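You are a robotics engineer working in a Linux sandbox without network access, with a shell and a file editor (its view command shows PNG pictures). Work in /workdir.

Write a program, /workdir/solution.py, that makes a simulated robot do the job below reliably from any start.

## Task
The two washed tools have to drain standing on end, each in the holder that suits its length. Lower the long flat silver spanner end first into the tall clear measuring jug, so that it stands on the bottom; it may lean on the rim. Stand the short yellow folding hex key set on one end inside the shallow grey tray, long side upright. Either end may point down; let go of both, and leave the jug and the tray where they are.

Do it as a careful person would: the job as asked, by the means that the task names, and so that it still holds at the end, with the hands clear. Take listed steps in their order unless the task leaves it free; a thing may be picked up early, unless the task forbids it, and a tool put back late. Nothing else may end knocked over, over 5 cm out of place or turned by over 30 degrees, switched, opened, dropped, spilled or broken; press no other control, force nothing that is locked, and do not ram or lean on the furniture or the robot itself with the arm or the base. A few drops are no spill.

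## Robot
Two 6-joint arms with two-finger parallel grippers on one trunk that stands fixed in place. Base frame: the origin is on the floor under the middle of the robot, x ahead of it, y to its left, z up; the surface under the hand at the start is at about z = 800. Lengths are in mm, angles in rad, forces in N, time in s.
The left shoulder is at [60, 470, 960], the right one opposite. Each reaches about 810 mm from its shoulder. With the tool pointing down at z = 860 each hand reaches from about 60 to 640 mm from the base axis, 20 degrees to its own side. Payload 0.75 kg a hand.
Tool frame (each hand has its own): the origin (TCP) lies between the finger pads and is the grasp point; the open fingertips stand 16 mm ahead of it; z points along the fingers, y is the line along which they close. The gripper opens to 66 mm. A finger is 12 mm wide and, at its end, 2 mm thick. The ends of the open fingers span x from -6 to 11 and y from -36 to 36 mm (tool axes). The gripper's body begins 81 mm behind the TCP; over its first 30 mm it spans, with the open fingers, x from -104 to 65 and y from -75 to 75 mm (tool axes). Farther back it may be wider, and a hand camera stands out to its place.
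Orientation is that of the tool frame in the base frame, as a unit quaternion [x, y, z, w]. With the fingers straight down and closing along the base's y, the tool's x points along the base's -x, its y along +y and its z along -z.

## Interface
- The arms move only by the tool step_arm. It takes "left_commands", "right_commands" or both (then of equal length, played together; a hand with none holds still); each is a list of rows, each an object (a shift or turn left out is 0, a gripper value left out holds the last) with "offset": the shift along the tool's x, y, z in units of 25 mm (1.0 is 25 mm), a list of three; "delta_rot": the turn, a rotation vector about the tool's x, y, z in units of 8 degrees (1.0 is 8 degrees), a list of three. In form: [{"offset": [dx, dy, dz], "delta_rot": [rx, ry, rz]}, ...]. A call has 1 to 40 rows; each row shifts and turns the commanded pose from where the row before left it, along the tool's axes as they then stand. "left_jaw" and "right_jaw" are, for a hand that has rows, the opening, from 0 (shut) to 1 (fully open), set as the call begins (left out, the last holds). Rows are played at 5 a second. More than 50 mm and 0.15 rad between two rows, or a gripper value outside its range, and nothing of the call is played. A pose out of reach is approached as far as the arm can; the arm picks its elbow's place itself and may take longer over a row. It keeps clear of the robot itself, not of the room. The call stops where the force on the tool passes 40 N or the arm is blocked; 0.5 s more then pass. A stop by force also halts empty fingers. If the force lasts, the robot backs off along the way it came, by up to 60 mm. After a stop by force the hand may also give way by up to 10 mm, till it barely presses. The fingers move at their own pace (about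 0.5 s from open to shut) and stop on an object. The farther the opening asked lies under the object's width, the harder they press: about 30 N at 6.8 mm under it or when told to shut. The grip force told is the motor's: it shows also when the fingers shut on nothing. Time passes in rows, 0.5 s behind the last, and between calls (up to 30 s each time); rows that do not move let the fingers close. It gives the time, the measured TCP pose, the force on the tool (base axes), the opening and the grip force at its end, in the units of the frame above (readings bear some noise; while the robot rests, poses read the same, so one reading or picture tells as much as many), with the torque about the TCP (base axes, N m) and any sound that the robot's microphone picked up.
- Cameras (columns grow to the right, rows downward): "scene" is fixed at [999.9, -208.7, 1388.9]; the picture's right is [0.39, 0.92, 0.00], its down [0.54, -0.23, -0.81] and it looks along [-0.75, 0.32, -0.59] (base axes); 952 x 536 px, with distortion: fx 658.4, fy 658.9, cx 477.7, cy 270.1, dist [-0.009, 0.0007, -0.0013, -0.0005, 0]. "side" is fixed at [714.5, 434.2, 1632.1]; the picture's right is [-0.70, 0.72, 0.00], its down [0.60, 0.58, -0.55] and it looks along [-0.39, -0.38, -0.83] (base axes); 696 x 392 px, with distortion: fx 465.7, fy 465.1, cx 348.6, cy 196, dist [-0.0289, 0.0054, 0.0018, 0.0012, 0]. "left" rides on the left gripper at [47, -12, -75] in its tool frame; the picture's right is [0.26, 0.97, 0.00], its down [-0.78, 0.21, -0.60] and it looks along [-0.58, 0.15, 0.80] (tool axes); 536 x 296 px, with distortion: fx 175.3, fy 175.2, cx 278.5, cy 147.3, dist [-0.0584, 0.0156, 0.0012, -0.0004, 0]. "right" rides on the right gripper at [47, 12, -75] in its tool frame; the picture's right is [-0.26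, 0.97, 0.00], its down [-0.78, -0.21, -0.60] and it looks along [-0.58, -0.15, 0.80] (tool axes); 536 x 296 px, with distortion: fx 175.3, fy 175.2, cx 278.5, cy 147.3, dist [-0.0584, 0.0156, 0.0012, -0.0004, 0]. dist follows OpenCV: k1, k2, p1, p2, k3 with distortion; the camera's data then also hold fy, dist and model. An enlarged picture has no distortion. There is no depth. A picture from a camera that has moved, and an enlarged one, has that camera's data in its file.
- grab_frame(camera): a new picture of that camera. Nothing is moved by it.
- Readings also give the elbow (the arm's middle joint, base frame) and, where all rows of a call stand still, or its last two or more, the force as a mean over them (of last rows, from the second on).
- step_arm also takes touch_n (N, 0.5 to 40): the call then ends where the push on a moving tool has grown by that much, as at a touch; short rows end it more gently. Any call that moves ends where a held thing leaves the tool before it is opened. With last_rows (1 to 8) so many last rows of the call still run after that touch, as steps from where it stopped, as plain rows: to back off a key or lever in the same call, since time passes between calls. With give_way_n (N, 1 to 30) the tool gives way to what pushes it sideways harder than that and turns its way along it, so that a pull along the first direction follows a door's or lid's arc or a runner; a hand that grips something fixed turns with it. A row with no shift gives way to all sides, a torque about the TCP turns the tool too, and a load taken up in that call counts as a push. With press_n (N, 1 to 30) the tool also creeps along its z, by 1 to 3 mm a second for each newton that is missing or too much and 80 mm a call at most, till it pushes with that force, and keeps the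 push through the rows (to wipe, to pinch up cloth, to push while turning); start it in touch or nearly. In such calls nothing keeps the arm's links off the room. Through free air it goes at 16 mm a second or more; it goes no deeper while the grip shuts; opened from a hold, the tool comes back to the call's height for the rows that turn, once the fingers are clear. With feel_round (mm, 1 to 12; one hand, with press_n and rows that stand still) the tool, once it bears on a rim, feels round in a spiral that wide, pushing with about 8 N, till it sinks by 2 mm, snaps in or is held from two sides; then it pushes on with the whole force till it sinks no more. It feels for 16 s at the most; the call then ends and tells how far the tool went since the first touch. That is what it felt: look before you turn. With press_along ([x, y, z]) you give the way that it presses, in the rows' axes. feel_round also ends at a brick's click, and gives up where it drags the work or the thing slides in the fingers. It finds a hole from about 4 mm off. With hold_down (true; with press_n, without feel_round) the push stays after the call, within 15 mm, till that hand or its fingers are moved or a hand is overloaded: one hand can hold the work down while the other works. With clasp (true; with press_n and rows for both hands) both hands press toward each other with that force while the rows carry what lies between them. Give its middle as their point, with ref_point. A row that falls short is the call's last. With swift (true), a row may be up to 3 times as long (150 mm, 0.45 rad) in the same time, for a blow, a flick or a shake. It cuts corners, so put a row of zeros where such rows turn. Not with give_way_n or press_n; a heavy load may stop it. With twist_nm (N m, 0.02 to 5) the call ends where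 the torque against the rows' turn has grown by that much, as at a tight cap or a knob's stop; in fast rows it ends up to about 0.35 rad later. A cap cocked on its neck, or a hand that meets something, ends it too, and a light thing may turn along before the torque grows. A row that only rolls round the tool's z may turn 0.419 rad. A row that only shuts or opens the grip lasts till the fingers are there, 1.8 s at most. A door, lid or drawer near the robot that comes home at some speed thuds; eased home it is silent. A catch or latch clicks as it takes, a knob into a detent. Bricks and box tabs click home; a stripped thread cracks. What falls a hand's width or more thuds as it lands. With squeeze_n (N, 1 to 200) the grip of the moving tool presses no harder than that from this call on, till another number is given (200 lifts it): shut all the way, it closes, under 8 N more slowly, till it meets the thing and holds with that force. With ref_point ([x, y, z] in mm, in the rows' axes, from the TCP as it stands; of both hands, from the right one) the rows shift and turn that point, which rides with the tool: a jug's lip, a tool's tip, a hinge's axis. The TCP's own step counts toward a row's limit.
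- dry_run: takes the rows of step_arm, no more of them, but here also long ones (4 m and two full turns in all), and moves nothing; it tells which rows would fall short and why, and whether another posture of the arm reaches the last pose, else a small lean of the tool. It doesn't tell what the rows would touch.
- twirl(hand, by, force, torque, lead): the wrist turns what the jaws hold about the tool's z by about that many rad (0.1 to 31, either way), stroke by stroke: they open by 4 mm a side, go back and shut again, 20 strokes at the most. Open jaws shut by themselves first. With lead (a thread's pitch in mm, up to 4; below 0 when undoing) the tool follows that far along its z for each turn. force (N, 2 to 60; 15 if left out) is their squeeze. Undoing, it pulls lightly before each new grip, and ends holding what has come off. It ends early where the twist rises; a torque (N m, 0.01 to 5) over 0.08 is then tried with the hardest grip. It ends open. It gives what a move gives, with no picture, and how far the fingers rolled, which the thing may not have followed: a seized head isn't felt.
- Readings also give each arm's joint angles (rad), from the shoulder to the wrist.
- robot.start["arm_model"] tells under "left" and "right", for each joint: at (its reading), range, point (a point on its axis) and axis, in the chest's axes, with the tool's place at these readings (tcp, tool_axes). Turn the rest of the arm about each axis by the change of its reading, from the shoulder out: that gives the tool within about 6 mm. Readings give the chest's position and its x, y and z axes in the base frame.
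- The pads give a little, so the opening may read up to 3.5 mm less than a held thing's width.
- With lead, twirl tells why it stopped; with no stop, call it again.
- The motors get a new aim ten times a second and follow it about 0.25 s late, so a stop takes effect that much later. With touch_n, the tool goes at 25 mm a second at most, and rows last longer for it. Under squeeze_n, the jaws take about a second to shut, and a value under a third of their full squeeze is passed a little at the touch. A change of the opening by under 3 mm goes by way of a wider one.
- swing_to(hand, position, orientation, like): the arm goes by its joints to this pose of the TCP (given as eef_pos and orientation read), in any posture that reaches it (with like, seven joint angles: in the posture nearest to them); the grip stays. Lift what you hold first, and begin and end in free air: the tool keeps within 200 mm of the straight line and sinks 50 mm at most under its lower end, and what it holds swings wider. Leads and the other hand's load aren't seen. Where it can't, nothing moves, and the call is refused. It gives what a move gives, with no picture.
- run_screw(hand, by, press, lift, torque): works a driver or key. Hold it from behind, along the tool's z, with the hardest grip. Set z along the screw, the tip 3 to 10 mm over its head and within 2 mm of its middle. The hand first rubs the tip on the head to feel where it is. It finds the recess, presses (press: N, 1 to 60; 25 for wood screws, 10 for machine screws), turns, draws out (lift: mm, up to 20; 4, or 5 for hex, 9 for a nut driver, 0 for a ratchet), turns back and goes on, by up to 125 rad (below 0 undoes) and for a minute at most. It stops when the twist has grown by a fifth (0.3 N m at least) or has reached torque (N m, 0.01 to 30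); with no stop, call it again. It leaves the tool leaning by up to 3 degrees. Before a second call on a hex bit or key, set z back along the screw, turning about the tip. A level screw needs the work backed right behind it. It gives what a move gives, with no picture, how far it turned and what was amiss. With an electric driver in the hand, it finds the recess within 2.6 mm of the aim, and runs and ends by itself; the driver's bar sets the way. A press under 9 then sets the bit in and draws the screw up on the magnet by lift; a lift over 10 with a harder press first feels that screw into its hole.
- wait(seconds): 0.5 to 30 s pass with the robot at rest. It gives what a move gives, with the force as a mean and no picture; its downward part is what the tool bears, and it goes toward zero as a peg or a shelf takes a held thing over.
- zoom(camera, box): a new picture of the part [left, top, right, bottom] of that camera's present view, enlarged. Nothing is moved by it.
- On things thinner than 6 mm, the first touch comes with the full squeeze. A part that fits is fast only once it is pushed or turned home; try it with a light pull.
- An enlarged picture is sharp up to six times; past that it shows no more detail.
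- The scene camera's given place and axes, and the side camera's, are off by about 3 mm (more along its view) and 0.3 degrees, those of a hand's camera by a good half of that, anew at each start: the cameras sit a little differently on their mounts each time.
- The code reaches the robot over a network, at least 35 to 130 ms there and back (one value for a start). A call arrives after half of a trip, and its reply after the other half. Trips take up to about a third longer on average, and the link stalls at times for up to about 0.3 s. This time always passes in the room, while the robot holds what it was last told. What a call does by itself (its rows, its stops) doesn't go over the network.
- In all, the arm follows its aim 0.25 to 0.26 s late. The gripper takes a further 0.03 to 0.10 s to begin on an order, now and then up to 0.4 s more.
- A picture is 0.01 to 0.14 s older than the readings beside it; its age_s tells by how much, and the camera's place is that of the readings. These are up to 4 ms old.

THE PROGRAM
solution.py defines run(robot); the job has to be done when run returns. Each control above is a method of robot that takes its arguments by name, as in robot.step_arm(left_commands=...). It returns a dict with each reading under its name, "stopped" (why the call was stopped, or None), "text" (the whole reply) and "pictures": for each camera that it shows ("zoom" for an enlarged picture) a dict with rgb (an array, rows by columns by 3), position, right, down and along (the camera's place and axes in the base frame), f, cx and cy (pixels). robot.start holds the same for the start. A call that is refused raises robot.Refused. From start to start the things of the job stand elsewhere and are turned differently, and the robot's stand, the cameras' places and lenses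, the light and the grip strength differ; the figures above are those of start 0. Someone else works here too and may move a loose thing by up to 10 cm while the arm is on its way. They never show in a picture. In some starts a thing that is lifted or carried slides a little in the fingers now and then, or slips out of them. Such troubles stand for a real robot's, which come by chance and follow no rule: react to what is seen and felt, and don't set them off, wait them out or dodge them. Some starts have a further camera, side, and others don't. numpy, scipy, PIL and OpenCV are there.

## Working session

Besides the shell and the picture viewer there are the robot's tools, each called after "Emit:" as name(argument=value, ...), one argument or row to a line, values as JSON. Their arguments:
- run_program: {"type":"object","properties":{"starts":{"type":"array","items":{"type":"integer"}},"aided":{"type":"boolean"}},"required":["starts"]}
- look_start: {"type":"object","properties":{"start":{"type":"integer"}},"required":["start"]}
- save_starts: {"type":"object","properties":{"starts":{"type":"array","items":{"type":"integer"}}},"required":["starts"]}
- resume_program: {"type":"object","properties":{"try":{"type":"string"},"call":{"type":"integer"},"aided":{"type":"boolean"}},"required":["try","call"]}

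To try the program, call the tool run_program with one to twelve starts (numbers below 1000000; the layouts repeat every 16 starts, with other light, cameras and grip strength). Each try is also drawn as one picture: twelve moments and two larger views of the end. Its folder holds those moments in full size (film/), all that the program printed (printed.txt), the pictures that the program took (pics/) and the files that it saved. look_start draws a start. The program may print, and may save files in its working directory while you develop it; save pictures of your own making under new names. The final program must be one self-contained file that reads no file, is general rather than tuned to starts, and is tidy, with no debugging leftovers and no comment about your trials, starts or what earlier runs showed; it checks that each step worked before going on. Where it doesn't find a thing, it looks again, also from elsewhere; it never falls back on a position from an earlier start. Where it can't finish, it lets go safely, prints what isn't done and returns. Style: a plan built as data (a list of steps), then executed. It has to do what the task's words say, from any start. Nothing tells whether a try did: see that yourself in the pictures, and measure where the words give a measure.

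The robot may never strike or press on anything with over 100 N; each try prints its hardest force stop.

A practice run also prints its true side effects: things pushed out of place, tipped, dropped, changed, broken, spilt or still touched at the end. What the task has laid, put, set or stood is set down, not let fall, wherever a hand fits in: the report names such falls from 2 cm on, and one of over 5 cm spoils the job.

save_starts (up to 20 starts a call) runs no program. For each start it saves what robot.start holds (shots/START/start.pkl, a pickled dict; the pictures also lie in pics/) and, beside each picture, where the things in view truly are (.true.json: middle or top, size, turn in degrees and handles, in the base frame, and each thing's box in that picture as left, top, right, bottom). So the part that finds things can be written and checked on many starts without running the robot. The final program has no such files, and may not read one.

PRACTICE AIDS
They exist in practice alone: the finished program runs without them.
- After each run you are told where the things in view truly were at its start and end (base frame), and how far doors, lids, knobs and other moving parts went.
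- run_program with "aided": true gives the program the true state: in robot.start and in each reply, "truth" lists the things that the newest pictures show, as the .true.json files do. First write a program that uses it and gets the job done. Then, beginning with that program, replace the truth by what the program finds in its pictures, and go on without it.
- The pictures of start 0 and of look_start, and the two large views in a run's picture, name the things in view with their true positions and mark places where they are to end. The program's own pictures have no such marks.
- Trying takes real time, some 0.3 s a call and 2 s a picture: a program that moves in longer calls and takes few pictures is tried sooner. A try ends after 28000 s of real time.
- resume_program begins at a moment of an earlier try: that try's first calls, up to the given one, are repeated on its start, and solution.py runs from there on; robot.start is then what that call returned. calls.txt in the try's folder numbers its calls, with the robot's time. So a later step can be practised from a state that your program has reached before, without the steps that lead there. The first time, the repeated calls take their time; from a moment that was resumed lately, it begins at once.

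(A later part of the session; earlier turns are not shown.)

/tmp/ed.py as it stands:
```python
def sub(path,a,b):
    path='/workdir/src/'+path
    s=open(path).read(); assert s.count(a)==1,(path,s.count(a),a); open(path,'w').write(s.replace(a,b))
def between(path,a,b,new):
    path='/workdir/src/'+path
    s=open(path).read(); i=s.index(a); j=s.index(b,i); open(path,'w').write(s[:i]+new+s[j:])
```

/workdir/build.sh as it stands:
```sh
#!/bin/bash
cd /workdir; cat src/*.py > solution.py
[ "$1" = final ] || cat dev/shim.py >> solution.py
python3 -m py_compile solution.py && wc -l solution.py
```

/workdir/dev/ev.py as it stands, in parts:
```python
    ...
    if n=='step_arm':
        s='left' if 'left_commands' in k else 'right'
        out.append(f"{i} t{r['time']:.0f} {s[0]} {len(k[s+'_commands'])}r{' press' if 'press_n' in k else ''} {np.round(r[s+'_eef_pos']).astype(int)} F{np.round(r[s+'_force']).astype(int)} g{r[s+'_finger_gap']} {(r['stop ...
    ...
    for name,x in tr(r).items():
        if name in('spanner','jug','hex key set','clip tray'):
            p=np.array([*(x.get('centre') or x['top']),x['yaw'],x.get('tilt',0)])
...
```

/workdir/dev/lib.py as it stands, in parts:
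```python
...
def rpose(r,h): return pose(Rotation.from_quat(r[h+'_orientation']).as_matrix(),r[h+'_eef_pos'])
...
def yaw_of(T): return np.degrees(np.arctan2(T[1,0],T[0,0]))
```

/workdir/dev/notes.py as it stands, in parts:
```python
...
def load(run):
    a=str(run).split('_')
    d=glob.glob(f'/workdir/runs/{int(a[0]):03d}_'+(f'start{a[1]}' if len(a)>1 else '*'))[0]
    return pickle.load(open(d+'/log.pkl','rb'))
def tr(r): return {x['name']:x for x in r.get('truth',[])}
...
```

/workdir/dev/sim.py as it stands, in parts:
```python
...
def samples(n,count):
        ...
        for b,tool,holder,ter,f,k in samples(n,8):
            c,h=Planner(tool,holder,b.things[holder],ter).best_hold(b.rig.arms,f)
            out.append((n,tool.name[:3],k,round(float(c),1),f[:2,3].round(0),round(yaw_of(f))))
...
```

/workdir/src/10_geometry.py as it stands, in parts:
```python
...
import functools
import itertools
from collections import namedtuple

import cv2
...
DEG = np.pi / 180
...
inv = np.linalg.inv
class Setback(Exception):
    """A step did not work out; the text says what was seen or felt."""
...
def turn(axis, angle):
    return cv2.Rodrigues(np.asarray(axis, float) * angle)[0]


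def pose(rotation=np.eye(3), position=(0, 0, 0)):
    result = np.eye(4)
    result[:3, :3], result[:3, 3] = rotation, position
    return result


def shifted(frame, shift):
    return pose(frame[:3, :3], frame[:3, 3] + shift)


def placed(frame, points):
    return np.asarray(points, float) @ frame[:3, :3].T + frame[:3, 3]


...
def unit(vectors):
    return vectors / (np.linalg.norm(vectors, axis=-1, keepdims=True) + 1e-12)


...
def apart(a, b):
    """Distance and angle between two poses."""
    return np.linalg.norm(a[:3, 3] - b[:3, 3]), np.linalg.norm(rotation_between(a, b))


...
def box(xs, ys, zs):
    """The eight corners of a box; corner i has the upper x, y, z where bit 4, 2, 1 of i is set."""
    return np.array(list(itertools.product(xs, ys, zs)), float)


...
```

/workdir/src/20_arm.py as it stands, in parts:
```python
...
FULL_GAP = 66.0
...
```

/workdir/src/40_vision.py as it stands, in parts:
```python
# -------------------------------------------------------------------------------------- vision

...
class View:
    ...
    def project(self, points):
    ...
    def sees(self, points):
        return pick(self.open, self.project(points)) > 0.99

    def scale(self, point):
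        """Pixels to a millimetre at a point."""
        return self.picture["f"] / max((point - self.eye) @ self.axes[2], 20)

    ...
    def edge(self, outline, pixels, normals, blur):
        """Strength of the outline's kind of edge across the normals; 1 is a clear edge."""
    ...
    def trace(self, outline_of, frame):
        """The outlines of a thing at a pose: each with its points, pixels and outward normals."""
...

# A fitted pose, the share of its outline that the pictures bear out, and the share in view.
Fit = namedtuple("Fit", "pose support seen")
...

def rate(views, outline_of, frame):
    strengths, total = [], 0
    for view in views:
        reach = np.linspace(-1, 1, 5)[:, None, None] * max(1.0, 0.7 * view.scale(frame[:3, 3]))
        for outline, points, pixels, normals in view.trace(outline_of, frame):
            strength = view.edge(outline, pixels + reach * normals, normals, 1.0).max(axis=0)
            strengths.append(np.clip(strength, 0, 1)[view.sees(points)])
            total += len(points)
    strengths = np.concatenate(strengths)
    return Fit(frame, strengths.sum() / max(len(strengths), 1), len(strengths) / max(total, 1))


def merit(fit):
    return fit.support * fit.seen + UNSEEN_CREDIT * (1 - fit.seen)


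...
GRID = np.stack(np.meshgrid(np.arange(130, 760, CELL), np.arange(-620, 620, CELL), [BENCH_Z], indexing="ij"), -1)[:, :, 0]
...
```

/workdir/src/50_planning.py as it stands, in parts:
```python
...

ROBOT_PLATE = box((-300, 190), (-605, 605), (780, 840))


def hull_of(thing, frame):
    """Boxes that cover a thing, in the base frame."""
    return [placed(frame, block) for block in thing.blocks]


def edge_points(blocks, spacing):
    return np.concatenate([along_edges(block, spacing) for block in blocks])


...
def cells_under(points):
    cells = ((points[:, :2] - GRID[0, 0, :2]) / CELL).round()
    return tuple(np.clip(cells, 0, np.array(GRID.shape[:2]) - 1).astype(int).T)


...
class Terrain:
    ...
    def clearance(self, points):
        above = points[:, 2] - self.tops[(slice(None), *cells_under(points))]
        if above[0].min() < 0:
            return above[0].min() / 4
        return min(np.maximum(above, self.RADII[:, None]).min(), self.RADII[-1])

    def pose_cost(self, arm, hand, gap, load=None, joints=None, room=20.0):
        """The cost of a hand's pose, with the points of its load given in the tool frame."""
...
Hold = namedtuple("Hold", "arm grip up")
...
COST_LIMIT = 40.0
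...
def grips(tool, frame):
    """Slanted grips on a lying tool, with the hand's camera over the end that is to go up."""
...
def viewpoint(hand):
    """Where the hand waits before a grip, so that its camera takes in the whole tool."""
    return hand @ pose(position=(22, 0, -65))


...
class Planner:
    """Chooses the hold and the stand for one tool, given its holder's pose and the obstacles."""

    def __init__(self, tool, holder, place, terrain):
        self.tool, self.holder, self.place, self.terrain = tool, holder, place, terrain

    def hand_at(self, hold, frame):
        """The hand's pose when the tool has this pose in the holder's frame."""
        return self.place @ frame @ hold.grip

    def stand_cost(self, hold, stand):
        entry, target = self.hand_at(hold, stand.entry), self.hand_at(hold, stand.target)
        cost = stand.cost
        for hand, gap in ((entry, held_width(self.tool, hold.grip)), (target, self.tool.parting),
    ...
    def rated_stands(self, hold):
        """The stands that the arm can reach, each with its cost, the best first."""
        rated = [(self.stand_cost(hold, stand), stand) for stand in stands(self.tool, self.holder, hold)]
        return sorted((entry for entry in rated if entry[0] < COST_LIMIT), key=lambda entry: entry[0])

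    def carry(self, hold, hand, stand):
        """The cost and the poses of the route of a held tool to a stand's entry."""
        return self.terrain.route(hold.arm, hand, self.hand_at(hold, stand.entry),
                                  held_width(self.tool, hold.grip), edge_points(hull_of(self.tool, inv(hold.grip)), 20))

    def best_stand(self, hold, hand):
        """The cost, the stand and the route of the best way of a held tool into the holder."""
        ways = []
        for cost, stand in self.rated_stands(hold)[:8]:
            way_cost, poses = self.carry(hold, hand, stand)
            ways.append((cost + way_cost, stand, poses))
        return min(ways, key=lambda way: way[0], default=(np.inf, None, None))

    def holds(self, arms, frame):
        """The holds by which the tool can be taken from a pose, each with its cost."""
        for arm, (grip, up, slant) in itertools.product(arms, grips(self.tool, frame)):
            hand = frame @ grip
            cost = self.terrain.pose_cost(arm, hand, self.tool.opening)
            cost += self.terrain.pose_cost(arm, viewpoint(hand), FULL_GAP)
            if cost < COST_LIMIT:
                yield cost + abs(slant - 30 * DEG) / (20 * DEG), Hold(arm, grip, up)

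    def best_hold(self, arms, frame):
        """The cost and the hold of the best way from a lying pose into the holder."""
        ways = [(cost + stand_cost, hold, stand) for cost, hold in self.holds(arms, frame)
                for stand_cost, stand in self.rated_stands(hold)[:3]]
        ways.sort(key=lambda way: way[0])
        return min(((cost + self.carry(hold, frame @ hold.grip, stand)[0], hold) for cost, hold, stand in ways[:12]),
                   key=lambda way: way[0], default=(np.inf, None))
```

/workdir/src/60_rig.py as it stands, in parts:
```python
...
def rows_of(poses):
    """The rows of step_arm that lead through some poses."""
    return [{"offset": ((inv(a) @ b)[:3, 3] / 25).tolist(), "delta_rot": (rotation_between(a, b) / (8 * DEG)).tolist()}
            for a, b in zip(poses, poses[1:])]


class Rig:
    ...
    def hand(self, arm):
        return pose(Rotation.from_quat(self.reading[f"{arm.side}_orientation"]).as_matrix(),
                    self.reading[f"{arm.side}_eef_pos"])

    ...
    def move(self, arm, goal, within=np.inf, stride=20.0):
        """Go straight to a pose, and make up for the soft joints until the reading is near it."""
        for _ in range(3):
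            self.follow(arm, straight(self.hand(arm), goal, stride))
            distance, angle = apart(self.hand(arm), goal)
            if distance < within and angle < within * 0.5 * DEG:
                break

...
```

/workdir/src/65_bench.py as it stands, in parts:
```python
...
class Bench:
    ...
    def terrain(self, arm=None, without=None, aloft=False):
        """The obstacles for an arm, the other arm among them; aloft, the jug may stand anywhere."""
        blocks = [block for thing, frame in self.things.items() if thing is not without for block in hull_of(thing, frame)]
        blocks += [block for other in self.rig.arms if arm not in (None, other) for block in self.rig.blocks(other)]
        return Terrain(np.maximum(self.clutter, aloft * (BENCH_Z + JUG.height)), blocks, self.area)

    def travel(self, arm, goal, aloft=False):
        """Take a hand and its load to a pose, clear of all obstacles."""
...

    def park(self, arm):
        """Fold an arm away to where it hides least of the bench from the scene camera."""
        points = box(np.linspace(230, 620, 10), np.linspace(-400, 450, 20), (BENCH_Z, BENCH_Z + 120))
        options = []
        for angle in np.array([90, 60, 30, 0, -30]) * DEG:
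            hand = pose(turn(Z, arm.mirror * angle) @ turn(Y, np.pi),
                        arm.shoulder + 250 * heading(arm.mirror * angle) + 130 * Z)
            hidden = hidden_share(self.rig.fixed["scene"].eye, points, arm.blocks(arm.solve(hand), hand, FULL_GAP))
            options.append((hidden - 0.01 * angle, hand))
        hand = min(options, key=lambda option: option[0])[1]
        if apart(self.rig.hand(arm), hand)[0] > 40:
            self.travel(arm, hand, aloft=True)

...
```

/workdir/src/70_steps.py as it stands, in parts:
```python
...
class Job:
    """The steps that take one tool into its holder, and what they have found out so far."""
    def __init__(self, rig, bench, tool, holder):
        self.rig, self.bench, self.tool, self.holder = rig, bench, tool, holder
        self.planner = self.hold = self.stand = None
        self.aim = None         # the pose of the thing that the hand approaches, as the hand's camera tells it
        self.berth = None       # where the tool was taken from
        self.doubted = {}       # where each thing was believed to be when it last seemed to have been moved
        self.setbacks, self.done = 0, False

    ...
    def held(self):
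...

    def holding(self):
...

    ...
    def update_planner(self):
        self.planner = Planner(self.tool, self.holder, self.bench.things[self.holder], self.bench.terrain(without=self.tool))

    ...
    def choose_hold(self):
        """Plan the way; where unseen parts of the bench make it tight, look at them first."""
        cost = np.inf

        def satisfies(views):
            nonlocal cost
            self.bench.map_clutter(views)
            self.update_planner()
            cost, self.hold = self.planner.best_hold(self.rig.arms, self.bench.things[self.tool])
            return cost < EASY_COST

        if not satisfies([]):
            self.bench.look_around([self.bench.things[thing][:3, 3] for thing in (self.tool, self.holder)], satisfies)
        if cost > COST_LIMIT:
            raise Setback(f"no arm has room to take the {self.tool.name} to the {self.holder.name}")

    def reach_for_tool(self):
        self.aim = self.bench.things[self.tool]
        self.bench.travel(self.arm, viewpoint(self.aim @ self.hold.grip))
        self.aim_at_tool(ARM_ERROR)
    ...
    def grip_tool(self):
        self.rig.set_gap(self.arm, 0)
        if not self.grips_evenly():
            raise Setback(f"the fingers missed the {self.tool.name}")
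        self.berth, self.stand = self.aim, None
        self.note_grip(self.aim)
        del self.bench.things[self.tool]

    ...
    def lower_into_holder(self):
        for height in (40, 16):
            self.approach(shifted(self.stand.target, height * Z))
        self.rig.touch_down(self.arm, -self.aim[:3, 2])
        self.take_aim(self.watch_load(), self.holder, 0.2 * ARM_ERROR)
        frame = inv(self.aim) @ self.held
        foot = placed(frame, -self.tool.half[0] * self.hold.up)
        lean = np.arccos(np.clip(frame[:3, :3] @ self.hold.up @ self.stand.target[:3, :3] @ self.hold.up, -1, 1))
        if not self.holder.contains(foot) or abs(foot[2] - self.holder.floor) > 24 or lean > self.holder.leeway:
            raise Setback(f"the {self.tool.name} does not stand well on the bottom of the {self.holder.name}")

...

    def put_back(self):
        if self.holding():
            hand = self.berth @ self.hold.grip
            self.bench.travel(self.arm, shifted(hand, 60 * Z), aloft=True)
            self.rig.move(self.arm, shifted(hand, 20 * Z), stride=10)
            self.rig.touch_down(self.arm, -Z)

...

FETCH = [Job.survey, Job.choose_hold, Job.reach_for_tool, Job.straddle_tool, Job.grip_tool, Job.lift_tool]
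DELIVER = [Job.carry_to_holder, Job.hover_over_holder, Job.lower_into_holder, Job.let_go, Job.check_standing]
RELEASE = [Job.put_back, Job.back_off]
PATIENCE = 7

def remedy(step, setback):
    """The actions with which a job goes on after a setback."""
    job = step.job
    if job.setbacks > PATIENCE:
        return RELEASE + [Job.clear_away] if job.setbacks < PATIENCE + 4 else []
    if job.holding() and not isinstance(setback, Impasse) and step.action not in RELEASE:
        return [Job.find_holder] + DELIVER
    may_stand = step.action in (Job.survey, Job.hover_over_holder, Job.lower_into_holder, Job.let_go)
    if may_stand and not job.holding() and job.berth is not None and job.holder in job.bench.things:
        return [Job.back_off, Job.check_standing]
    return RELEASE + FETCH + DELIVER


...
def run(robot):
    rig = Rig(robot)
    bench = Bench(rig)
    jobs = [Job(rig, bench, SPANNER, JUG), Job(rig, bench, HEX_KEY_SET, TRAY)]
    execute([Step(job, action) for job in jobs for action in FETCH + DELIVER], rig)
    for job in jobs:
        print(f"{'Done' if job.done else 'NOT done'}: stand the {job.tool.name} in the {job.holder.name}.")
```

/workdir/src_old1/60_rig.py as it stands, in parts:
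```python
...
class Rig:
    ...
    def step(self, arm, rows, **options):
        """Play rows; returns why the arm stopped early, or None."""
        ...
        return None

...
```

```bash
cd /workdir/dev; python3 - <<'E'
import pickle,numpy as np
np.set_printoptions(precision=2,suppress=True)
G=pickle.load(open('/tmp/G.pkl','rb'))
for x in sorted([x for x in G[('span','','hand','')] if 'survey' not in x[2] and 'check' not in x[2]],key=lambda x:x[4])[:26]: print(x[0],x[1],x[2],np.array(x[3:]))
print()
for x in sorted(G[('span','_aloft','fixed','check_standing')],key=lambda x:x[4]): print(x[0],x[1],x[2],np.array(x[3:]))
print()
for x in sorted(G[('jug','','hand','')],key=lambda x:x[4])[:12]: print(x[0],x[1],x[2],np.array(x[3:]))
for x in sorted(G[('tray','','hand','')],key=lambda x:x[4])[:8]: print(x[0],x[1],x[2],np.array(x[3:]))
E
python3 ev.py 15_27 50 96
```

```text
015_25 5 spa:straddle_tool [0.84 0.   0.   0.  ]
014_8 5 spa:straddle_tool [0.89 0.03 0.04 0.04]
015_31 19 spa:straddle_tool [0.82 0.55 0.67 0.77]
015_31 39 spa:straddle_tool [0.84 0.56 0.69 0.82]
015_26 7 spa:reach_for_tool [1.   0.56 0.65 0.74]
015_31 24 spa:straddle_tool [0.84 0.56 0.69 0.81]
015_26 25 spa:reach_for_tool [1.   0.56 0.65 0.74]
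015_26 13 spa:reach_for_tool [1.   0.56 0.66 0.75]
015_31 9 spa:straddle_tool [0.81 0.56 0.69 0.81]
015_31 14 spa:straddle_tool [0.82 0.56 0.68 0.77]
015_26 4 spa:reach_for_tool [1.   0.56 0.66 0.74]
015_26 16 spa:reach_for_tool [1.   0.56 0.66 0.74]
015_26 19 spa:reach_for_tool [1.   0.56 0.66 0.75]
015_26 22 spa:reach_for_tool [1.   0.56 0.66 0.74]
015_31 29 spa:straddle_tool [0.84 0.57 0.7  0.82]
015_26 10 spa:reach_for_tool [1.   0.57 0.66 0.75]
015_31 34 spa:straddle_tool [0.84 0.58 0.71 0.83]
015_27 7 spa:straddle_tool [0.86 0.63 0.75 0.86]
015_31 13 spa:straddle_tool [0.82 0.69 0.77 0.84]
015_31 28 spa:straddle_tool [0.81 0.7  0.79 0.87]
015_31 18 spa:straddle_tool [0.84 0.7  0.79 0.88]
015_31 38 spa:straddle_tool [0.81 0.7  0.79 0.87]
015_31 33 spa:straddle_tool [0.81 0.71 0.8  0.88]
015_31 23 spa:straddle_tool [0.81 0.71 0.8  0.88]
015_31 8 spa:straddle_tool [0.84 0.71 0.8  0.88]
015_27 6 spa:straddle_tool [0.86 0.73 0.81 0.87]

014_7 71 spa:check_standing [1.   0.49 0.49 0.48]
014_7 47 spa:check_standing [1.  0.5 0.5 0.5]
014_7 23 spa:check_standing [1.   0.51 0.51 0.5 ]
014_7 95 spa:check_standing [1.   0.51 0.48 0.44]
014_7 73 spa:check_standing [1.   0.59 0.6  0.6 ]
014_7 97 spa:check_standing [1.  0.6 0.6 0.6]
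014_7 49 spa:check_standing [1.   0.61 0.61 0.63]
014_7 25 spa:check_standing [1.   0.64 0.64 0.64]
013_7 52 spa:check_standing [1.   0.68 0.69 0.7 ]
015_25 24 spa:check_standing [1.   0.75 0.78 0.79]
014_15 20 spa:check_standing [1.   0.77 0.78 0.8 ]
013_6 30 spa:check_standing [1.   0.8  0.84 0.85]
014_8 24 spa:check_standing [1.   0.81 0.75 0.69]
015_18 23 spa:check_standing [1.   0.86 0.86 0.86]
014_8 26 spa:check_standing [1.   0.86 0.75 0.68]
014_5 20 spa:check_standing [1.   0.87 0.88 0.89]
015_19 20 spa:check_standing [1.   0.88 0.88 0.88]
013_7 54 spa:check_standing [1.   0.92 0.92 0.93]
015_27 21 spa:check_standing [1.   0.95 0.93 0.92]
015_25 26 spa:check_standing [1.   0.95 0.95 0.96]
015_28 20 spa:check_standing [1.   0.96 0.97 0.97]
015_30 20 spa:check_standing [1.   0.99 0.99 1.  ]

013_7 26 spa:lower_into_holder [0.25 0.14 0.15 0.15]
014_7 19 spa:lower_into_holder [0.13 0.21 0.21 0.21]
015_19 11 spa:hover_over_holder [0.31 0.3  0.31 0.32]
015_19 9 spa:carry_to_holder [0.25 0.32 0.33 0.34]
015_19 14 spa:lower_into_holder [0.27 0.35 0.39 0.43]
014_7 21 spa:lower_into_holder [0.13 0.36 0.36 0.36]
013_7 40 spa:lower_into_holder [0.21 0.38 0.42 0.45]
013_7 11 spa:hover_over_holder [0.32 0.38 0.41 0.43]
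014_8 18 spa:lower_into_holder [0.17 0.39 0.46 0.53]
015_28 9 spa:carry_to_holder [0.3  0.41 0.43 0.46]
014_7 17 spa:lower_into_holder [0.15 0.43 0.44 0.45]
015_28 14 spa:lower_into_holder [0.21 0.45 0.53 0.6 ]
014_5 52 hex:lower_into_holder [0.55 0.45 0.49 0.53]
014_5 40 hex:lower_into_holder [0.55 0.46 0.5  0.54]
015_19 37 hex:lower_into_holder [0.31 0.48 0.56 0.63]
015_19 35 hex:lower_into_holder [0.31 0.64 0.7  0.75]
014_5 50 hex:lower_into_holder [0.34 0.67 0.7  0.74]
014_5 38 hex:lower_into_holder [0.34 0.74 0.76 0.79]
014_5 48 hex:lower_into_holder [0.34 0.77 0.79 0.82]
015_19 33 hex:lower_into_holder [0.32 0.78 0.79 0.81]
50 t88 l 1r [514 243 862] F[ 4 -4  5] g60.2 
   51 #26 le hex  0.86/1.00 d[ 6 -1  2] r1
52 t90 l 6r [518 241 823] F[-2  1  5] g60.2 
   53 #27 le hex  0.92/1.00 d[ 3  3 -2] r1
== hex:grip_tool  left 
54 t92 l 1r [518 242 822] F[ 4 -4  5] g35.5 
== hex:lift_tool  left 
55 t94 l 7r [514 245 856] F[ -1   1 -11] g35.5 
   55 true hex [538 253 848  43   3]
   56 #28 le hex  0.87/0.78 d[0 2 0] r2
== hex:carry_to_holder  left 
57 t102 l 28r [379 155 977] F[3 0 5] g35.5 
   57 true hex [360 143 924  23  83]
   58 #29 le hex  0.71/0.79 d[0 0 1] r0
   58 #30 le tray 0.94/0.31 d[16 -5 -3] r3
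== hex:hover_over_holder  left 
59 t103 l 3r [388 151 952] F[ 2 -1  4] g35.5 
   59 true hex [368 138 899  27  83]
   60 #31 le hex  0.76/0.80 d[ 0 -1  0] r0
   60 #32 le tray 1.00/0.22 d[1 2 0] r0
   61 #33 sc tray 0.71/0.82 d[0 0 0] r1
== hex:lower_into_holder  left the hex key set does not stand well on the bottom of the tra
62 t105 l 3r [390 152 926] F[ 3 -2  4] g35.5 
   62 true hex [369 140 874  25  84]
   63 #34 le hex  0.78/0.79 d[0 0 0] r0
   63 #35 le tray 1.00/0.18 d[1 3 0] r0
64 t107 l 3r [393 153 910] F[ 1  0 11] g35.5 
   64 true hex [370 141 858  30  84]
65 t108 l 1r [394 152 910] F[ 8 -1 17] g35.5 
   65 true hex [371 140 858  38  84]
66 t108 l 1r [394 152 910] F[ 1  2 22] g35.5 
   67 #36 le hex  0.77/0.77 d[0 1 1] r2
   67 #37 le tray 0.99/0.16 d[2 6 0] r1
68 t110 l 5r press [391 151 909] F[ 0 -1  6] g35.5 
   68 true hex [369 140 858  29  84]
   69 #38 le hex  0.75/0.79 d[0 0 1] r1
   69 #39 le tray 1.00/0.16 d[2 5 0] r0
== hex:find_holder  left 
71 t114 l 4r [384 158 924] F[  0   2 -10] g35.5 
   71 true hex [362 148 873  52  82]
72 t115 l 3r [388 153 950] F[  1  -1 -11] g35.5 
   72 true hex [369 141 898  31  83]
   75 #40 sc tray 0.71/0.83 d[1 0 0] r1
== hex:carry_to_holder  left 
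76 t120 l 7r [377 154 957] F[16 -7 -6] g35.5 
   76 true hex [357 141 907  39  85]
   77 #41 le hex  0.78/0.77 d[0 0 0] r1
   77 #42 le tray 0.90/0.29 d[20 -5 -4] r3
== hex:hover_over_holder  left 
78 t122 l 2r [387 152 953] F[ 6 -3 -4] g35.5 
   78 true hex [369 139 903  29  83]
   79 #43 le hex  0.81/0.77 d[ 0  0 -1] r0
   79 #44 le tray 1.00/0.21 d[0 0 0] r1
   80 #45 sc tray 0.74/0.86 d[0 0 0] r0
== hex:lower_into_holder  left 
81 t124 l 3r [391 150 936] F[ 3 -1  4] g35.5 
   81 true hex [372 137 886  19  84]
82 t124 l 2r [390 152 923] F[-2  0  2] g35.5 
   82 true hex [370 139 873  29  83]
   83 #46 le hex  0.79/0.78 d[0 0 0] r0
   83 #47 le tray 1.00/0.18 d[1 4 0] r0
84 t126 l 2r [392 152 909] F[ 0  2 12] g35.5 
   84 true hex [370 138 859  30  84]
85 t127 l 1r [393 151 908] F[-2  4 20] g35.5 
   85 true hex [371 138 858  36  84]
86 t127 l 1r [395 151 907] F[ 1  4 26] g35.8 
   87 #48 le hex  0.74/0.79 d[-1  0  0] r2
   87 #49 le tray 0.87/0.25 d[ 7  3 12] r1
88 t129 l 5r press [392 153 907] F[ 8 -3  6] g35.5 
   88 true hex [371 138 858  16  86]
   89 #50 le hex  0.71/0.77 d[ 1 -1  1] r3
   89 #51 le tray 0.87/0.30 d[-1 -1  1] r0
== hex:let_go  left 
90 t131 l 1r [389 155 902] F[ 4 -1  3] g65.9 
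   90 true hex [ 376  140  857 -116   90]
91 t133 l 8r [401 203 943] F[-2 -1 -8] g65.9 
   91 true hex [378 143 856  32  90]
92 t134 l 1r [402 203 943] F[-1 -1 -9] g65.9 
== hex:check_standing  left 
93 t141 l 34r [  58  217 1085] F[  0 -13   5] g65.9 
   96 #52 sc tray 0.74/1.00 d[ 0 -1  0] r0
   96 #53 sc hex  0.89/1.00 d[ 11 -25   0] r5
```

```bash
cd /workdir/dev; cat > t21.py <<'E'
from notes import *
for d in sorted(glob.glob('/workdir/runs/0*')):
    run=d.split('/')[-1].replace('start','')
    if int(run[:3])<int(sys.argv[1]): continue
    L=load(run)
    for t in L['trace']:
        if t['step']=='hex:lower_into_holder' and t['hold']:
            s,grip,up=t['hold'];r=L['log'][t['last']-1][2]
            x=[tr(q[2])['hex key set'] for q in L['log'][:t['last']] if 'hex key set' in tr(q[2])]
            if not x: continue
            x=x[-1]
            H=rpose(r,s);held=H@inv(grip);u=held[:3,:3]@up;ua=t['aim'][:3,:3].T@u
            toward=unit(-H[:3,2]*(1,1,0))
            lo=t['first'];zs=[(int(q[2][s+'_eef_pos'][2]),int(q[2][s+'_force'][2])) for q in L['log'][lo:t['last']] if q[0]=='step_arm']
            pre=np.array(x['centre'])-held[:3,3]
            print(run,s[0],'true tilt',x.get('tilt'),'read lean',round(np.degrees(np.arccos(u[2])),1),'toward',round(np.degrees(u@toward),1),'in aim',round(np.degrees(np.arccos(ua[2])),1),'aim tilt',round(np.degrees(np.arccos(t['aim'][2,2])),1),'true-read',pre.round(0),zs,t.get('setback','')[:10])
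E
python3 t21.py 12
```

```text
Traceback (most recent call last):
  File "/workdir/dev/t21.py", line 12, in <module>
    H=rpose(r,s);held=H@inv(grip);u=held[:3,:3]@up;ua=t['aim'][:3,:3].T@u
  File "/workdir/dev/lib.py", line 7, in rpose
    def rpose(r,h): return pose(Rotation.from_quat(r[h+'_orientation']).as_matrix(),r[h+'_eef_pos'])
                                                   ~^^^^^^^^^^^^^^^^^^
KeyError: 'left_orientation'
```

```bash
cd /workdir/dev; sed -i "s/r=L\['log'\]\[t\['last'\]-1\]\[2\]/r=[q[2] for q in L['log'][:t['last']] if q[0]=='step_arm'][-1]/" t21.py; python3 t21.py 12
```

```text
012_1 l true tilt 90 read lean 2.6 toward -2.2 in aim 0.7 aim tilt 1.8 true-read [-1. -4. -1.] [(944, 0), (944, 0), (913, 4), (887, 3), (883, 10), (883, 8)] 
012_13 l true tilt 90 read lean 1.9 toward -1.8 in aim 1.4 aim tilt 3.1 true-read [15. -0. 11.] [(918, 1), (920, -1), (894, 3), (890, 3), (869, 7), (869, 9)] 
012_4 l true tilt 90 read lean 2.2 toward 2.2 in aim 0.2 aim tilt 2.0 true-read [ -6.  -3. -11.] [(972, 0), (964, -1), (933, 1), (909, 3), (895, 4), (895, 8)] 
013_5 l true tilt 90 read lean 3.8 toward -1.9 in aim 0.2 aim tilt 3.9 true-read [ 7. -4.  9.] [(909, 4), (889, 4), (882, 10), (882, 7)] 
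013_6 l true tilt 91 read lean 1.2 toward -0.6 in aim 0.4 aim tilt 1.3 true-read [6. 5. 5.] [(921, 4), (913, 3), (893, 4), (882, 9), (882, 8)] 
013_7 l true tilt 90 read lean 2.3 toward 1.0 in aim 0.1 aim tilt 2.4 true-read [-3. -2. -4.] [(934, 4), (926, 3), (902, 4), (892, 5), (892, 7)] 
014_5 l true tilt 91 read lean 2.0 toward -1.4 in aim 0.2 aim tilt 2.0 true-read [13.  2. 10.] [(940, 4), (916, 5), (905, 5), (896, 5), (886, 4), (885, 7)] the tray s
014_5 l true tilt 88 read lean 3.6 toward -3.3 in aim 2.0 aim tilt 1.8 true-read [14.  2.  9.] [(939, 5), (915, 4), (905, 5), (894, 4), (889, 11), (889, 9)] 
014_7 l true tilt 89 read lean 0.3 toward 0.2 in aim 0.9 aim tilt 0.7 true-read [-4. -3. -5.] [(930, 5), (901, 4), (889, 6), (889, 6)] 
014_8 l true tilt 89 read lean 2.6 toward 1.3 in aim 1.0 aim tilt 1.9 true-read [-10.  -0. -10.] [(929, 2), (904, 4), (899, 9), (899, 10)] 
015_18 l true tilt 90 read lean 1.4 toward -1.3 in aim 0.6 aim tilt 1.2 true-read [ 6. -1.  4.] [(931, 5), (898, 4), (887, 5), (883, 9), (883, 7)] 
015_19 l true tilt 92 read lean 1.3 toward -0.2 in aim 1.0 aim tilt 2.2 true-read [ -0. -13.   9.] [(926, 4), (902, 4), (888, 5), (874, 4), (873, 8)] 
015_25 l true tilt 89 read lean 2.1 toward 1.3 in aim 0.0 aim tilt 2.1 true-read [-17. -14. -10.] [(936, 3), (913, 4), (899, 5), (898, 6)] 
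015_26 l true tilt 93 read lean 0.9 toward 0.9 in aim 1.0 aim tilt 0.6 true-read [7. 2. 9.] [(920, 4), (891, 3), (876, 3), (873, 7), (873, 7)] 
015_27 l true tilt 84 read lean 1.8 toward -0.1 in aim 0.7 aim tilt 2.1 true-read [-17.  -2. -21.] [(926, 3), (910, 11), (909, 17), (909, 22), (909, 6)] the hex ke
015_27 l true tilt 86 read lean 2.8 toward 1.6 in aim 2.0 aim tilt 3.6 true-read [-19.  -3. -19.] [(935, 4), (923, 2), (908, 12), (907, 20), (907, 26), (906, 6)] 
015_28 l true tilt 89 read lean 0.1 toward -0.0 in aim 0.7 aim tilt 0.8 true-read [ 4. 12. -3.] [(929, 4), (907, 4), (892, 4), (891, 8)] 
015_30 l true tilt 91 read lean 0.2 toward 0.1 in aim 0.9 aim tilt 0.9 true-read [ 6. -0.  6.] [(927, 3), (897, 3), (884, 4), (878, 9), (878, 6)] 
015_31 l true tilt 90 read lean 0.8 toward -0.8 in aim 0.5 aim tilt 0.5 true-read [ 3. -2.  1.] [(925, 3), (901, 4), (886, 5), (885, 7)] 
```

```bash
cd /workdir; python3 - <<'E'
import sys; sys.path.insert(0,'/tmp')
from ed import *
between('40_vision.py','def rate(','def merit','''def rate(views, outline_of, frame):
    """How well a pose is borne out; each piece of the outline counts by its length in the picture."""
    strengths, lengths, shown = [], [], []
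    for view in views:
        reach = np.linspace(-1, 1, 5)[:, None, None] * max(1.0, 0.7 * view.scale(frame[:3, 3]))
        for outline, points, pixels, normals in view.trace(outline_of, frame):
            strengths.append(view.edge(outline, pixels + reach * normals, normals, 1.0).max(axis=0))
            lengths.append(np.linalg.norm(view.project(placed(frame, outline.points + outline.tangents)) - pixels, axis=1))
            shown.append(view.sees(points))
    strengths, lengths, shown = (np.concatenate(part) for part in (strengths, lengths, shown))
    weights = np.nan_to_num(lengths) * shown
    return Fit(frame, np.clip(strengths, 0, 1) @ weights / (weights.sum() + 1e-9), shown.mean())


''')
between('50_planning.py','    def holds(self','# ------' if False else '    def best_hold','''    def holds(self, arms, frame):
        """All holds on a lying tool, each with how much it is to be avoided."""
        for arm, (grip, up, slant) in itertools.product(arms, grips(self.tool, frame)):
            repeats = sum(np.all(np.less(apart(frame @ grip, hand), (25, 35 * DEG))) for hand in self.tried)
            yield abs(slant - 30 * DEG) / (20 * DEG) + 3 * repeats, Hold(arm, grip, up)

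    def pick_cost(self, hold, frame):
        hand = frame @ hold.grip
        return (self.terrain.pose_cost(hold.arm, hand, self.tool.opening)
                + self.terrain.pose_cost(hold.arm, viewpoint(hand), FULL_GAP))

''')
s=open('src/50_planning.py').read()
s=s[:s.index('    def best_hold')]+'''    def best_hold(self, arms, frame):
        """The cost and the hold of the best way from a lying pose into the holder."""
        holds = [(cost + self.pick_cost(hold, frame), hold) for cost, hold in self.holds(arms, frame)]
        ways = [(cost + stand_cost, hold, stand) for cost, hold in holds if cost < COST_LIMIT
                for stand_cost, stand in self.rated_stands(hold)[:3]]
        return cheapest(((cost + self.carry(hold, frame @ hold.grip, stand)[0], hold)
                         for cost, hold, stand in sorted(ways, key=COST)[:12]), None)

    def berths(self, frame):
        """Other lying poses of the tool that are well clear of obstacles and of the bench's edges."""
        points = edge_points(self.tool.blocks, 25)
        for spot, yaw in itertools.product(GRID[45:150:12, 70:350:14].reshape(-1, 3), np.arange(0, 360, 45) * DEG):
            berth = pose(turn(Z, yaw) @ frame[:3, :3], (*spot[:2], frame[2, 3]))
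            covered = placed(berth, points)
            if self.terrain.clearance(covered) > 25 and self.terrain.inland[cells_under(covered)].min() > 25:
                yield berth

    def best_relay(self, arms, frame):
        """The cost, the hold and the berth of the best way to lay the tool where it is easy to take on from."""
        costs, holds = zip(*self.holds(arms, frame))
        taking = np.add(costs, [self.pick_cost(hold, frame) for hold in holds])
        standing = np.add(costs, [cheapest(self.rated_stands(hold))[0] for hold in holds])
        ways = []
        for berth in self.berths(frame) if taking.min() < COST_LIMIT else []:
            there = np.array([self.pick_cost(hold, berth) for hold in holds])
            distance, angle = apart(frame, berth)
            ways.append(((taking + there).min() + (there + standing).min() + distance / 100 + angle,
                         holds[np.argmin(taking + there)], berth))
        return cheapest(ways, None, None)


'''
open('src/50_planning.py','w').write(s)
sub('50_planning.py','''        return sorted((entry for entry in rated if entry[0] < COST_LIMIT), key=lambda entry: entry[0])''','''        return sorted((entry for entry in rated if entry[0] < COST_LIMIT), key=COST)''')
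sub('50_planning.py','''        return min(ways, key=lambda way: way[0], default=(np.inf, None, None))''','''        return cheapest(ways, None, None)''')
sub('50_planning.py','''def hull_of(thing''','''def cheapest(options, *nothing):
    """The best of some tuples that begin with a cost."""
    return min(options, key=COST, default=(np.inf, *nothing))


def hull_of(thing''')
sub('50_planning.py','''ROBOT_PLATE = box((-300, 190), (-605, 605), (780, 840))
''','''ROBOT_PLATE = box((-300, 190), (-605, 605), (780, 840))
COST = operator.itemgetter(0)
''')
sub('10_geometry.py','import itertools\n','import itertools\nimport operator\n')
sub('50_planning.py','''    """Chooses the hold and the stand for one tool, given its holder's pose and the obstacles."""

    def __init__(self, tool, holder, place, terrain):
        self.tool, self.holder, self.place, self.terrain = tool, holder, place, terrain
''','''    """Chooses the hold and the stand for one tool, given its holder's pose, the obstacles and the grips tried."""

    def __init__(self, tool, holder, place, terrain, tried):
        self.tool, self.holder, self.place, self.terrain, self.tried = tool, holder, place, terrain, tried
''')
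sub('65_bench.py','hand = min(options, key=lambda option: option[0])[1]','_, hand = cheapest(options)')
sub('70_steps.py','''        self.berth = None       # where the tool was taken from
''','''        self.transfer = None    # the motion from where the tool is taken to where it may be laid down
        self.berth = None       # where it may be laid down
        self.tried = []         # the hand's pose at each try to take it
''')
sub('70_steps.py','''        self.planner = Planner(self.tool, self.holder, self.bench.things[self.holder], self.bench.terrain(without=self.tool))''','''        terrain = self.bench.terrain(without=self.tool)
        self.planner = Planner(self.tool, self.holder, self.bench.things[self.holder], terrain, self.tried)''')
sub('70_steps.py','''            raise Setback(f"no arm has room to take the {self.tool.name} to the {self.holder.name}")

    def reach_for_tool(self):
        self.aim = self.bench.things[self.tool]
''','''            raise Setback(f"no arm has room to take the {self.tool.name} straight to the {self.holder.name}")
        self.transfer = np.eye(4)

    def choose_relay(self):
        frame = self.bench.things[self.tool]
        cost, self.hold, berth = self.planner.best_relay(self.rig.arms, frame)
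        if cost > COST_LIMIT:
            raise Setback(f"no arm has room to lay the {self.tool.name} in a better place")
        self.transfer = berth @ inv(frame)

    def reach_for_tool(self):
        self.aim = self.bench.things[self.tool]
        self.tried.append(self.aim @ self.hold.grip)
''')
sub('70_steps.py','self.berth, self.stand = self.aim, None','self.berth, self.stand = self.transfer @ self.aim, None')
sub('70_steps.py','for height in (40, 16):','for height in (48, 26):')
sub('70_steps.py','def put_back(self)','def lay_down(self)')
sub('70_steps.py','self.bench.travel(self.arm, shifted(hand, 60 * Z), aloft=True)','self.bench.travel(self.arm, shifted(hand, 60 * Z), aloft=self.holder not in self.bench.things)')
sub('70_steps.py','self.rig.move(self.arm, shifted(hand, 20 * Z), stride=10)','self.rig.move(self.arm, shifted(hand, 26 * Z), stride=10)')
between('70_steps.py','FETCH = [','PATIENCE','''PREPARE = [Job.survey, Job.choose_hold]
TAKE = [Job.reach_for_tool, Job.straddle_tool, Job.grip_tool, Job.lift_tool]
DELIVER = [Job.carry_to_holder, Job.hover_over_holder, Job.lower_into_holder, Job.let_go, Job.check_standing]
RELEASE = [Job.lay_down, Job.back_off]
RELAY = [Job.choose_relay] + TAKE + RELEASE
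WHOLE_JOB = PREPARE + TAKE + DELIVER
''')
sub('70_steps.py','''    if job.holding() and not isinstance''','''    if step.action is Job.choose_hold:
        return RELAY + WHOLE_JOB
    if job.holding() and not isinstance''')
sub('70_steps.py','return RELEASE + FETCH + DELIVER','return RELEASE + WHOLE_JOB')
sub('70_steps.py','for action in FETCH + DELIVER]','for action in WHOLE_JOB]')
E
cd dev; sed -i 's/Planner(tool,holder,b.things\[holder\],ter)/Planner(tool,holder,b.things[holder],ter,[])/' sim.py; cat > t22.py <<'E'
from sim import *
for n,k0,name in [(5,None,'spa'),(6,None,'spa'),(12,None,'spa'),(0,None,'hex'),(3,None,'hex')]:
    o=sorted(pickle.load(open('/tmp/sim0.pkl','rb'))+pickle.load(open('/tmp/sim1.pkl','rb')),key=lambda r:r[:3])
    bad={r[2] for r in o if r[0]==n and r[1]==name and r[3]>30}
    for b,tool,holder,ter,f,k in samples(n,8):
        if tool.name[:3]==name and k in bad:
            P=Planner(tool,holder,b.things[holder],ter,[]);t=time.time()
            c,h,be=P.best_relay(b.rig.arms,f)
            print(n,name,f[:2,3].round(0),round(yaw_of(f)),'->',round(c,1),h and h.arm.side,be is not None and (be[:2,3].round(0),round(yaw_of(be))),round(time.time()-t,1),be is not None and [(round(c,1),h.arm.side) for c,h in [P.best_hold(b.rig.arms,be)]])
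E
python3 t22.py
```

```text
5 spa [ 374. -270.] 97 -> 1.4 right (array([ 373., -158.]), 97) 1.0 [(np.float64(2.0), 'left')]
5 spa [ 419. -147.] 78 -> 0.9 right (array([ 373., -116.]), 78) 1.0 [(np.float64(2.1), 'left')]
5 spa [ 382. -220.] 83 -> 1.1 right (array([ 337., -158.]), 83) 1.1 [(np.float64(2.1), 'left')]
5 spa [ 399. -243.] 41 -> 2.7 right (array([ 337., -158.]), 86) 1.0 [(np.float64(2.1), 'left')]
6 spa [459. -41.] 14 -> inf None False 0.5 False
12 spa [ 505. -176.] -9 -> inf None False 0.5 False
0 hex [564. 305.] 126 -> inf None False 0.9 False
0 hex [546. 309.] 106 -> 4.1 left (array([445., 346.]), 106) 2.6 [(np.float64(1.6), 'left')]
3 hex [529. 218.] -1 -> 37.7 left (array([445., 262.]), -1) 2.2 [(np.float64(1.6), 'left')]
```

```bash
cd /workdir; ./build.sh; cat > dev/rep.py <<'E'
from notes import *
# one line per try: side camera, setbacks, final truth, largest force, holder shifts
for d in sorted(glob.glob(f'/workdir/runs/{int(sys.argv[1]):03d}_*')):
    run=d.split('/')[-1].replace('start','');L=load(run)
    first,last={},{}
    for x in L['start'].get('truth',[]): first[x['name']]=x
    F=0
    for n,k,r in L['log']:
        for x in r.get('truth',[]): first.setdefault(x['name'],x);last[x['name']]=x
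        if n=='step_arm':
            s='left' if 'left_commands' in k else 'right';F=max(F,np.linalg.norm(r[s+'_force']))
    P=lambda x:np.array(x.get('centre') or x['top'])
    sh={k:int(np.linalg.norm(P(last[k])-P(first[k]))) for k in('jug','clip tray') if k in last}
    sup=[round(n['support'],2) for n in L['notes'] if 'check' in n['tag'] and n['thing'] in('spanner','hex key set')]
    print(run,int(run.split('_')[1])%16,'side' if 'side' in L['start']['pictures'] else 'NOSIDE',sh,'F',int(F),'costs',[c for t in L['trace'] for c in t.get('costs',[])],'stand',sup,[t['hold'][0][0] for t in L['trace'] if 'let_go' in t['step']])
E
cd dev; python3 rep.py 15
```

```text
1447 solution.py
015_18 2 side {'jug': 3, 'clip tray': 0} F 15 costs [3.2, 3.1, 1.7] stand [np.float64(0.86), np.float64(0.94)] ['r', 'l']
015_19 3 side {'jug': 1, 'clip tray': 0} F 29 costs [2.9, 2.3] stand [np.float64(0.88), np.float64(0.87)] ['r', 'l']
015_25 9 side {'jug': 1, 'clip tray': 0} F 18 costs [3.1, 2.5, 1.7, 1.7] stand [np.float64(0.75), np.float64(0.95), np.float64(0.95)] ['r', 'l']
015_26 10 side {'jug': 0, 'clip tray': 0} F 36 costs [2.4, 2.4, 2.4, 2.4, 2.4, 2.4, 2.4, 2.4, 2.4] stand [np.float64(0.75)] ['l']
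015_27 11 side {'jug': 1, 'clip tray': 0} F 26 costs [2.8, 2.6] stand [np.float64(0.95), np.float64(0.89)] ['r', 'l']
015_28 12 side {'jug': 1, 'clip tray': 0} F 17 costs [2.7, 1.7, 2.4] stand [np.float64(0.96), np.float64(0.88)] ['r', 'l']
015_30 14 side {'jug': 2, 'clip tray': 0} F 31 costs [4.1, 2.2] stand [np.float64(0.99), np.float64(0.92)] ['r', 'l']
015_31 15 side {'jug': 0, 'clip tray': 0} F 25 costs [3.0, 3.1, 2.9, 3.1, 3.1, 3.1, 3.1, 3.1, 2.7, 2.7] stand [np.float64(0.83)] ['l']
```

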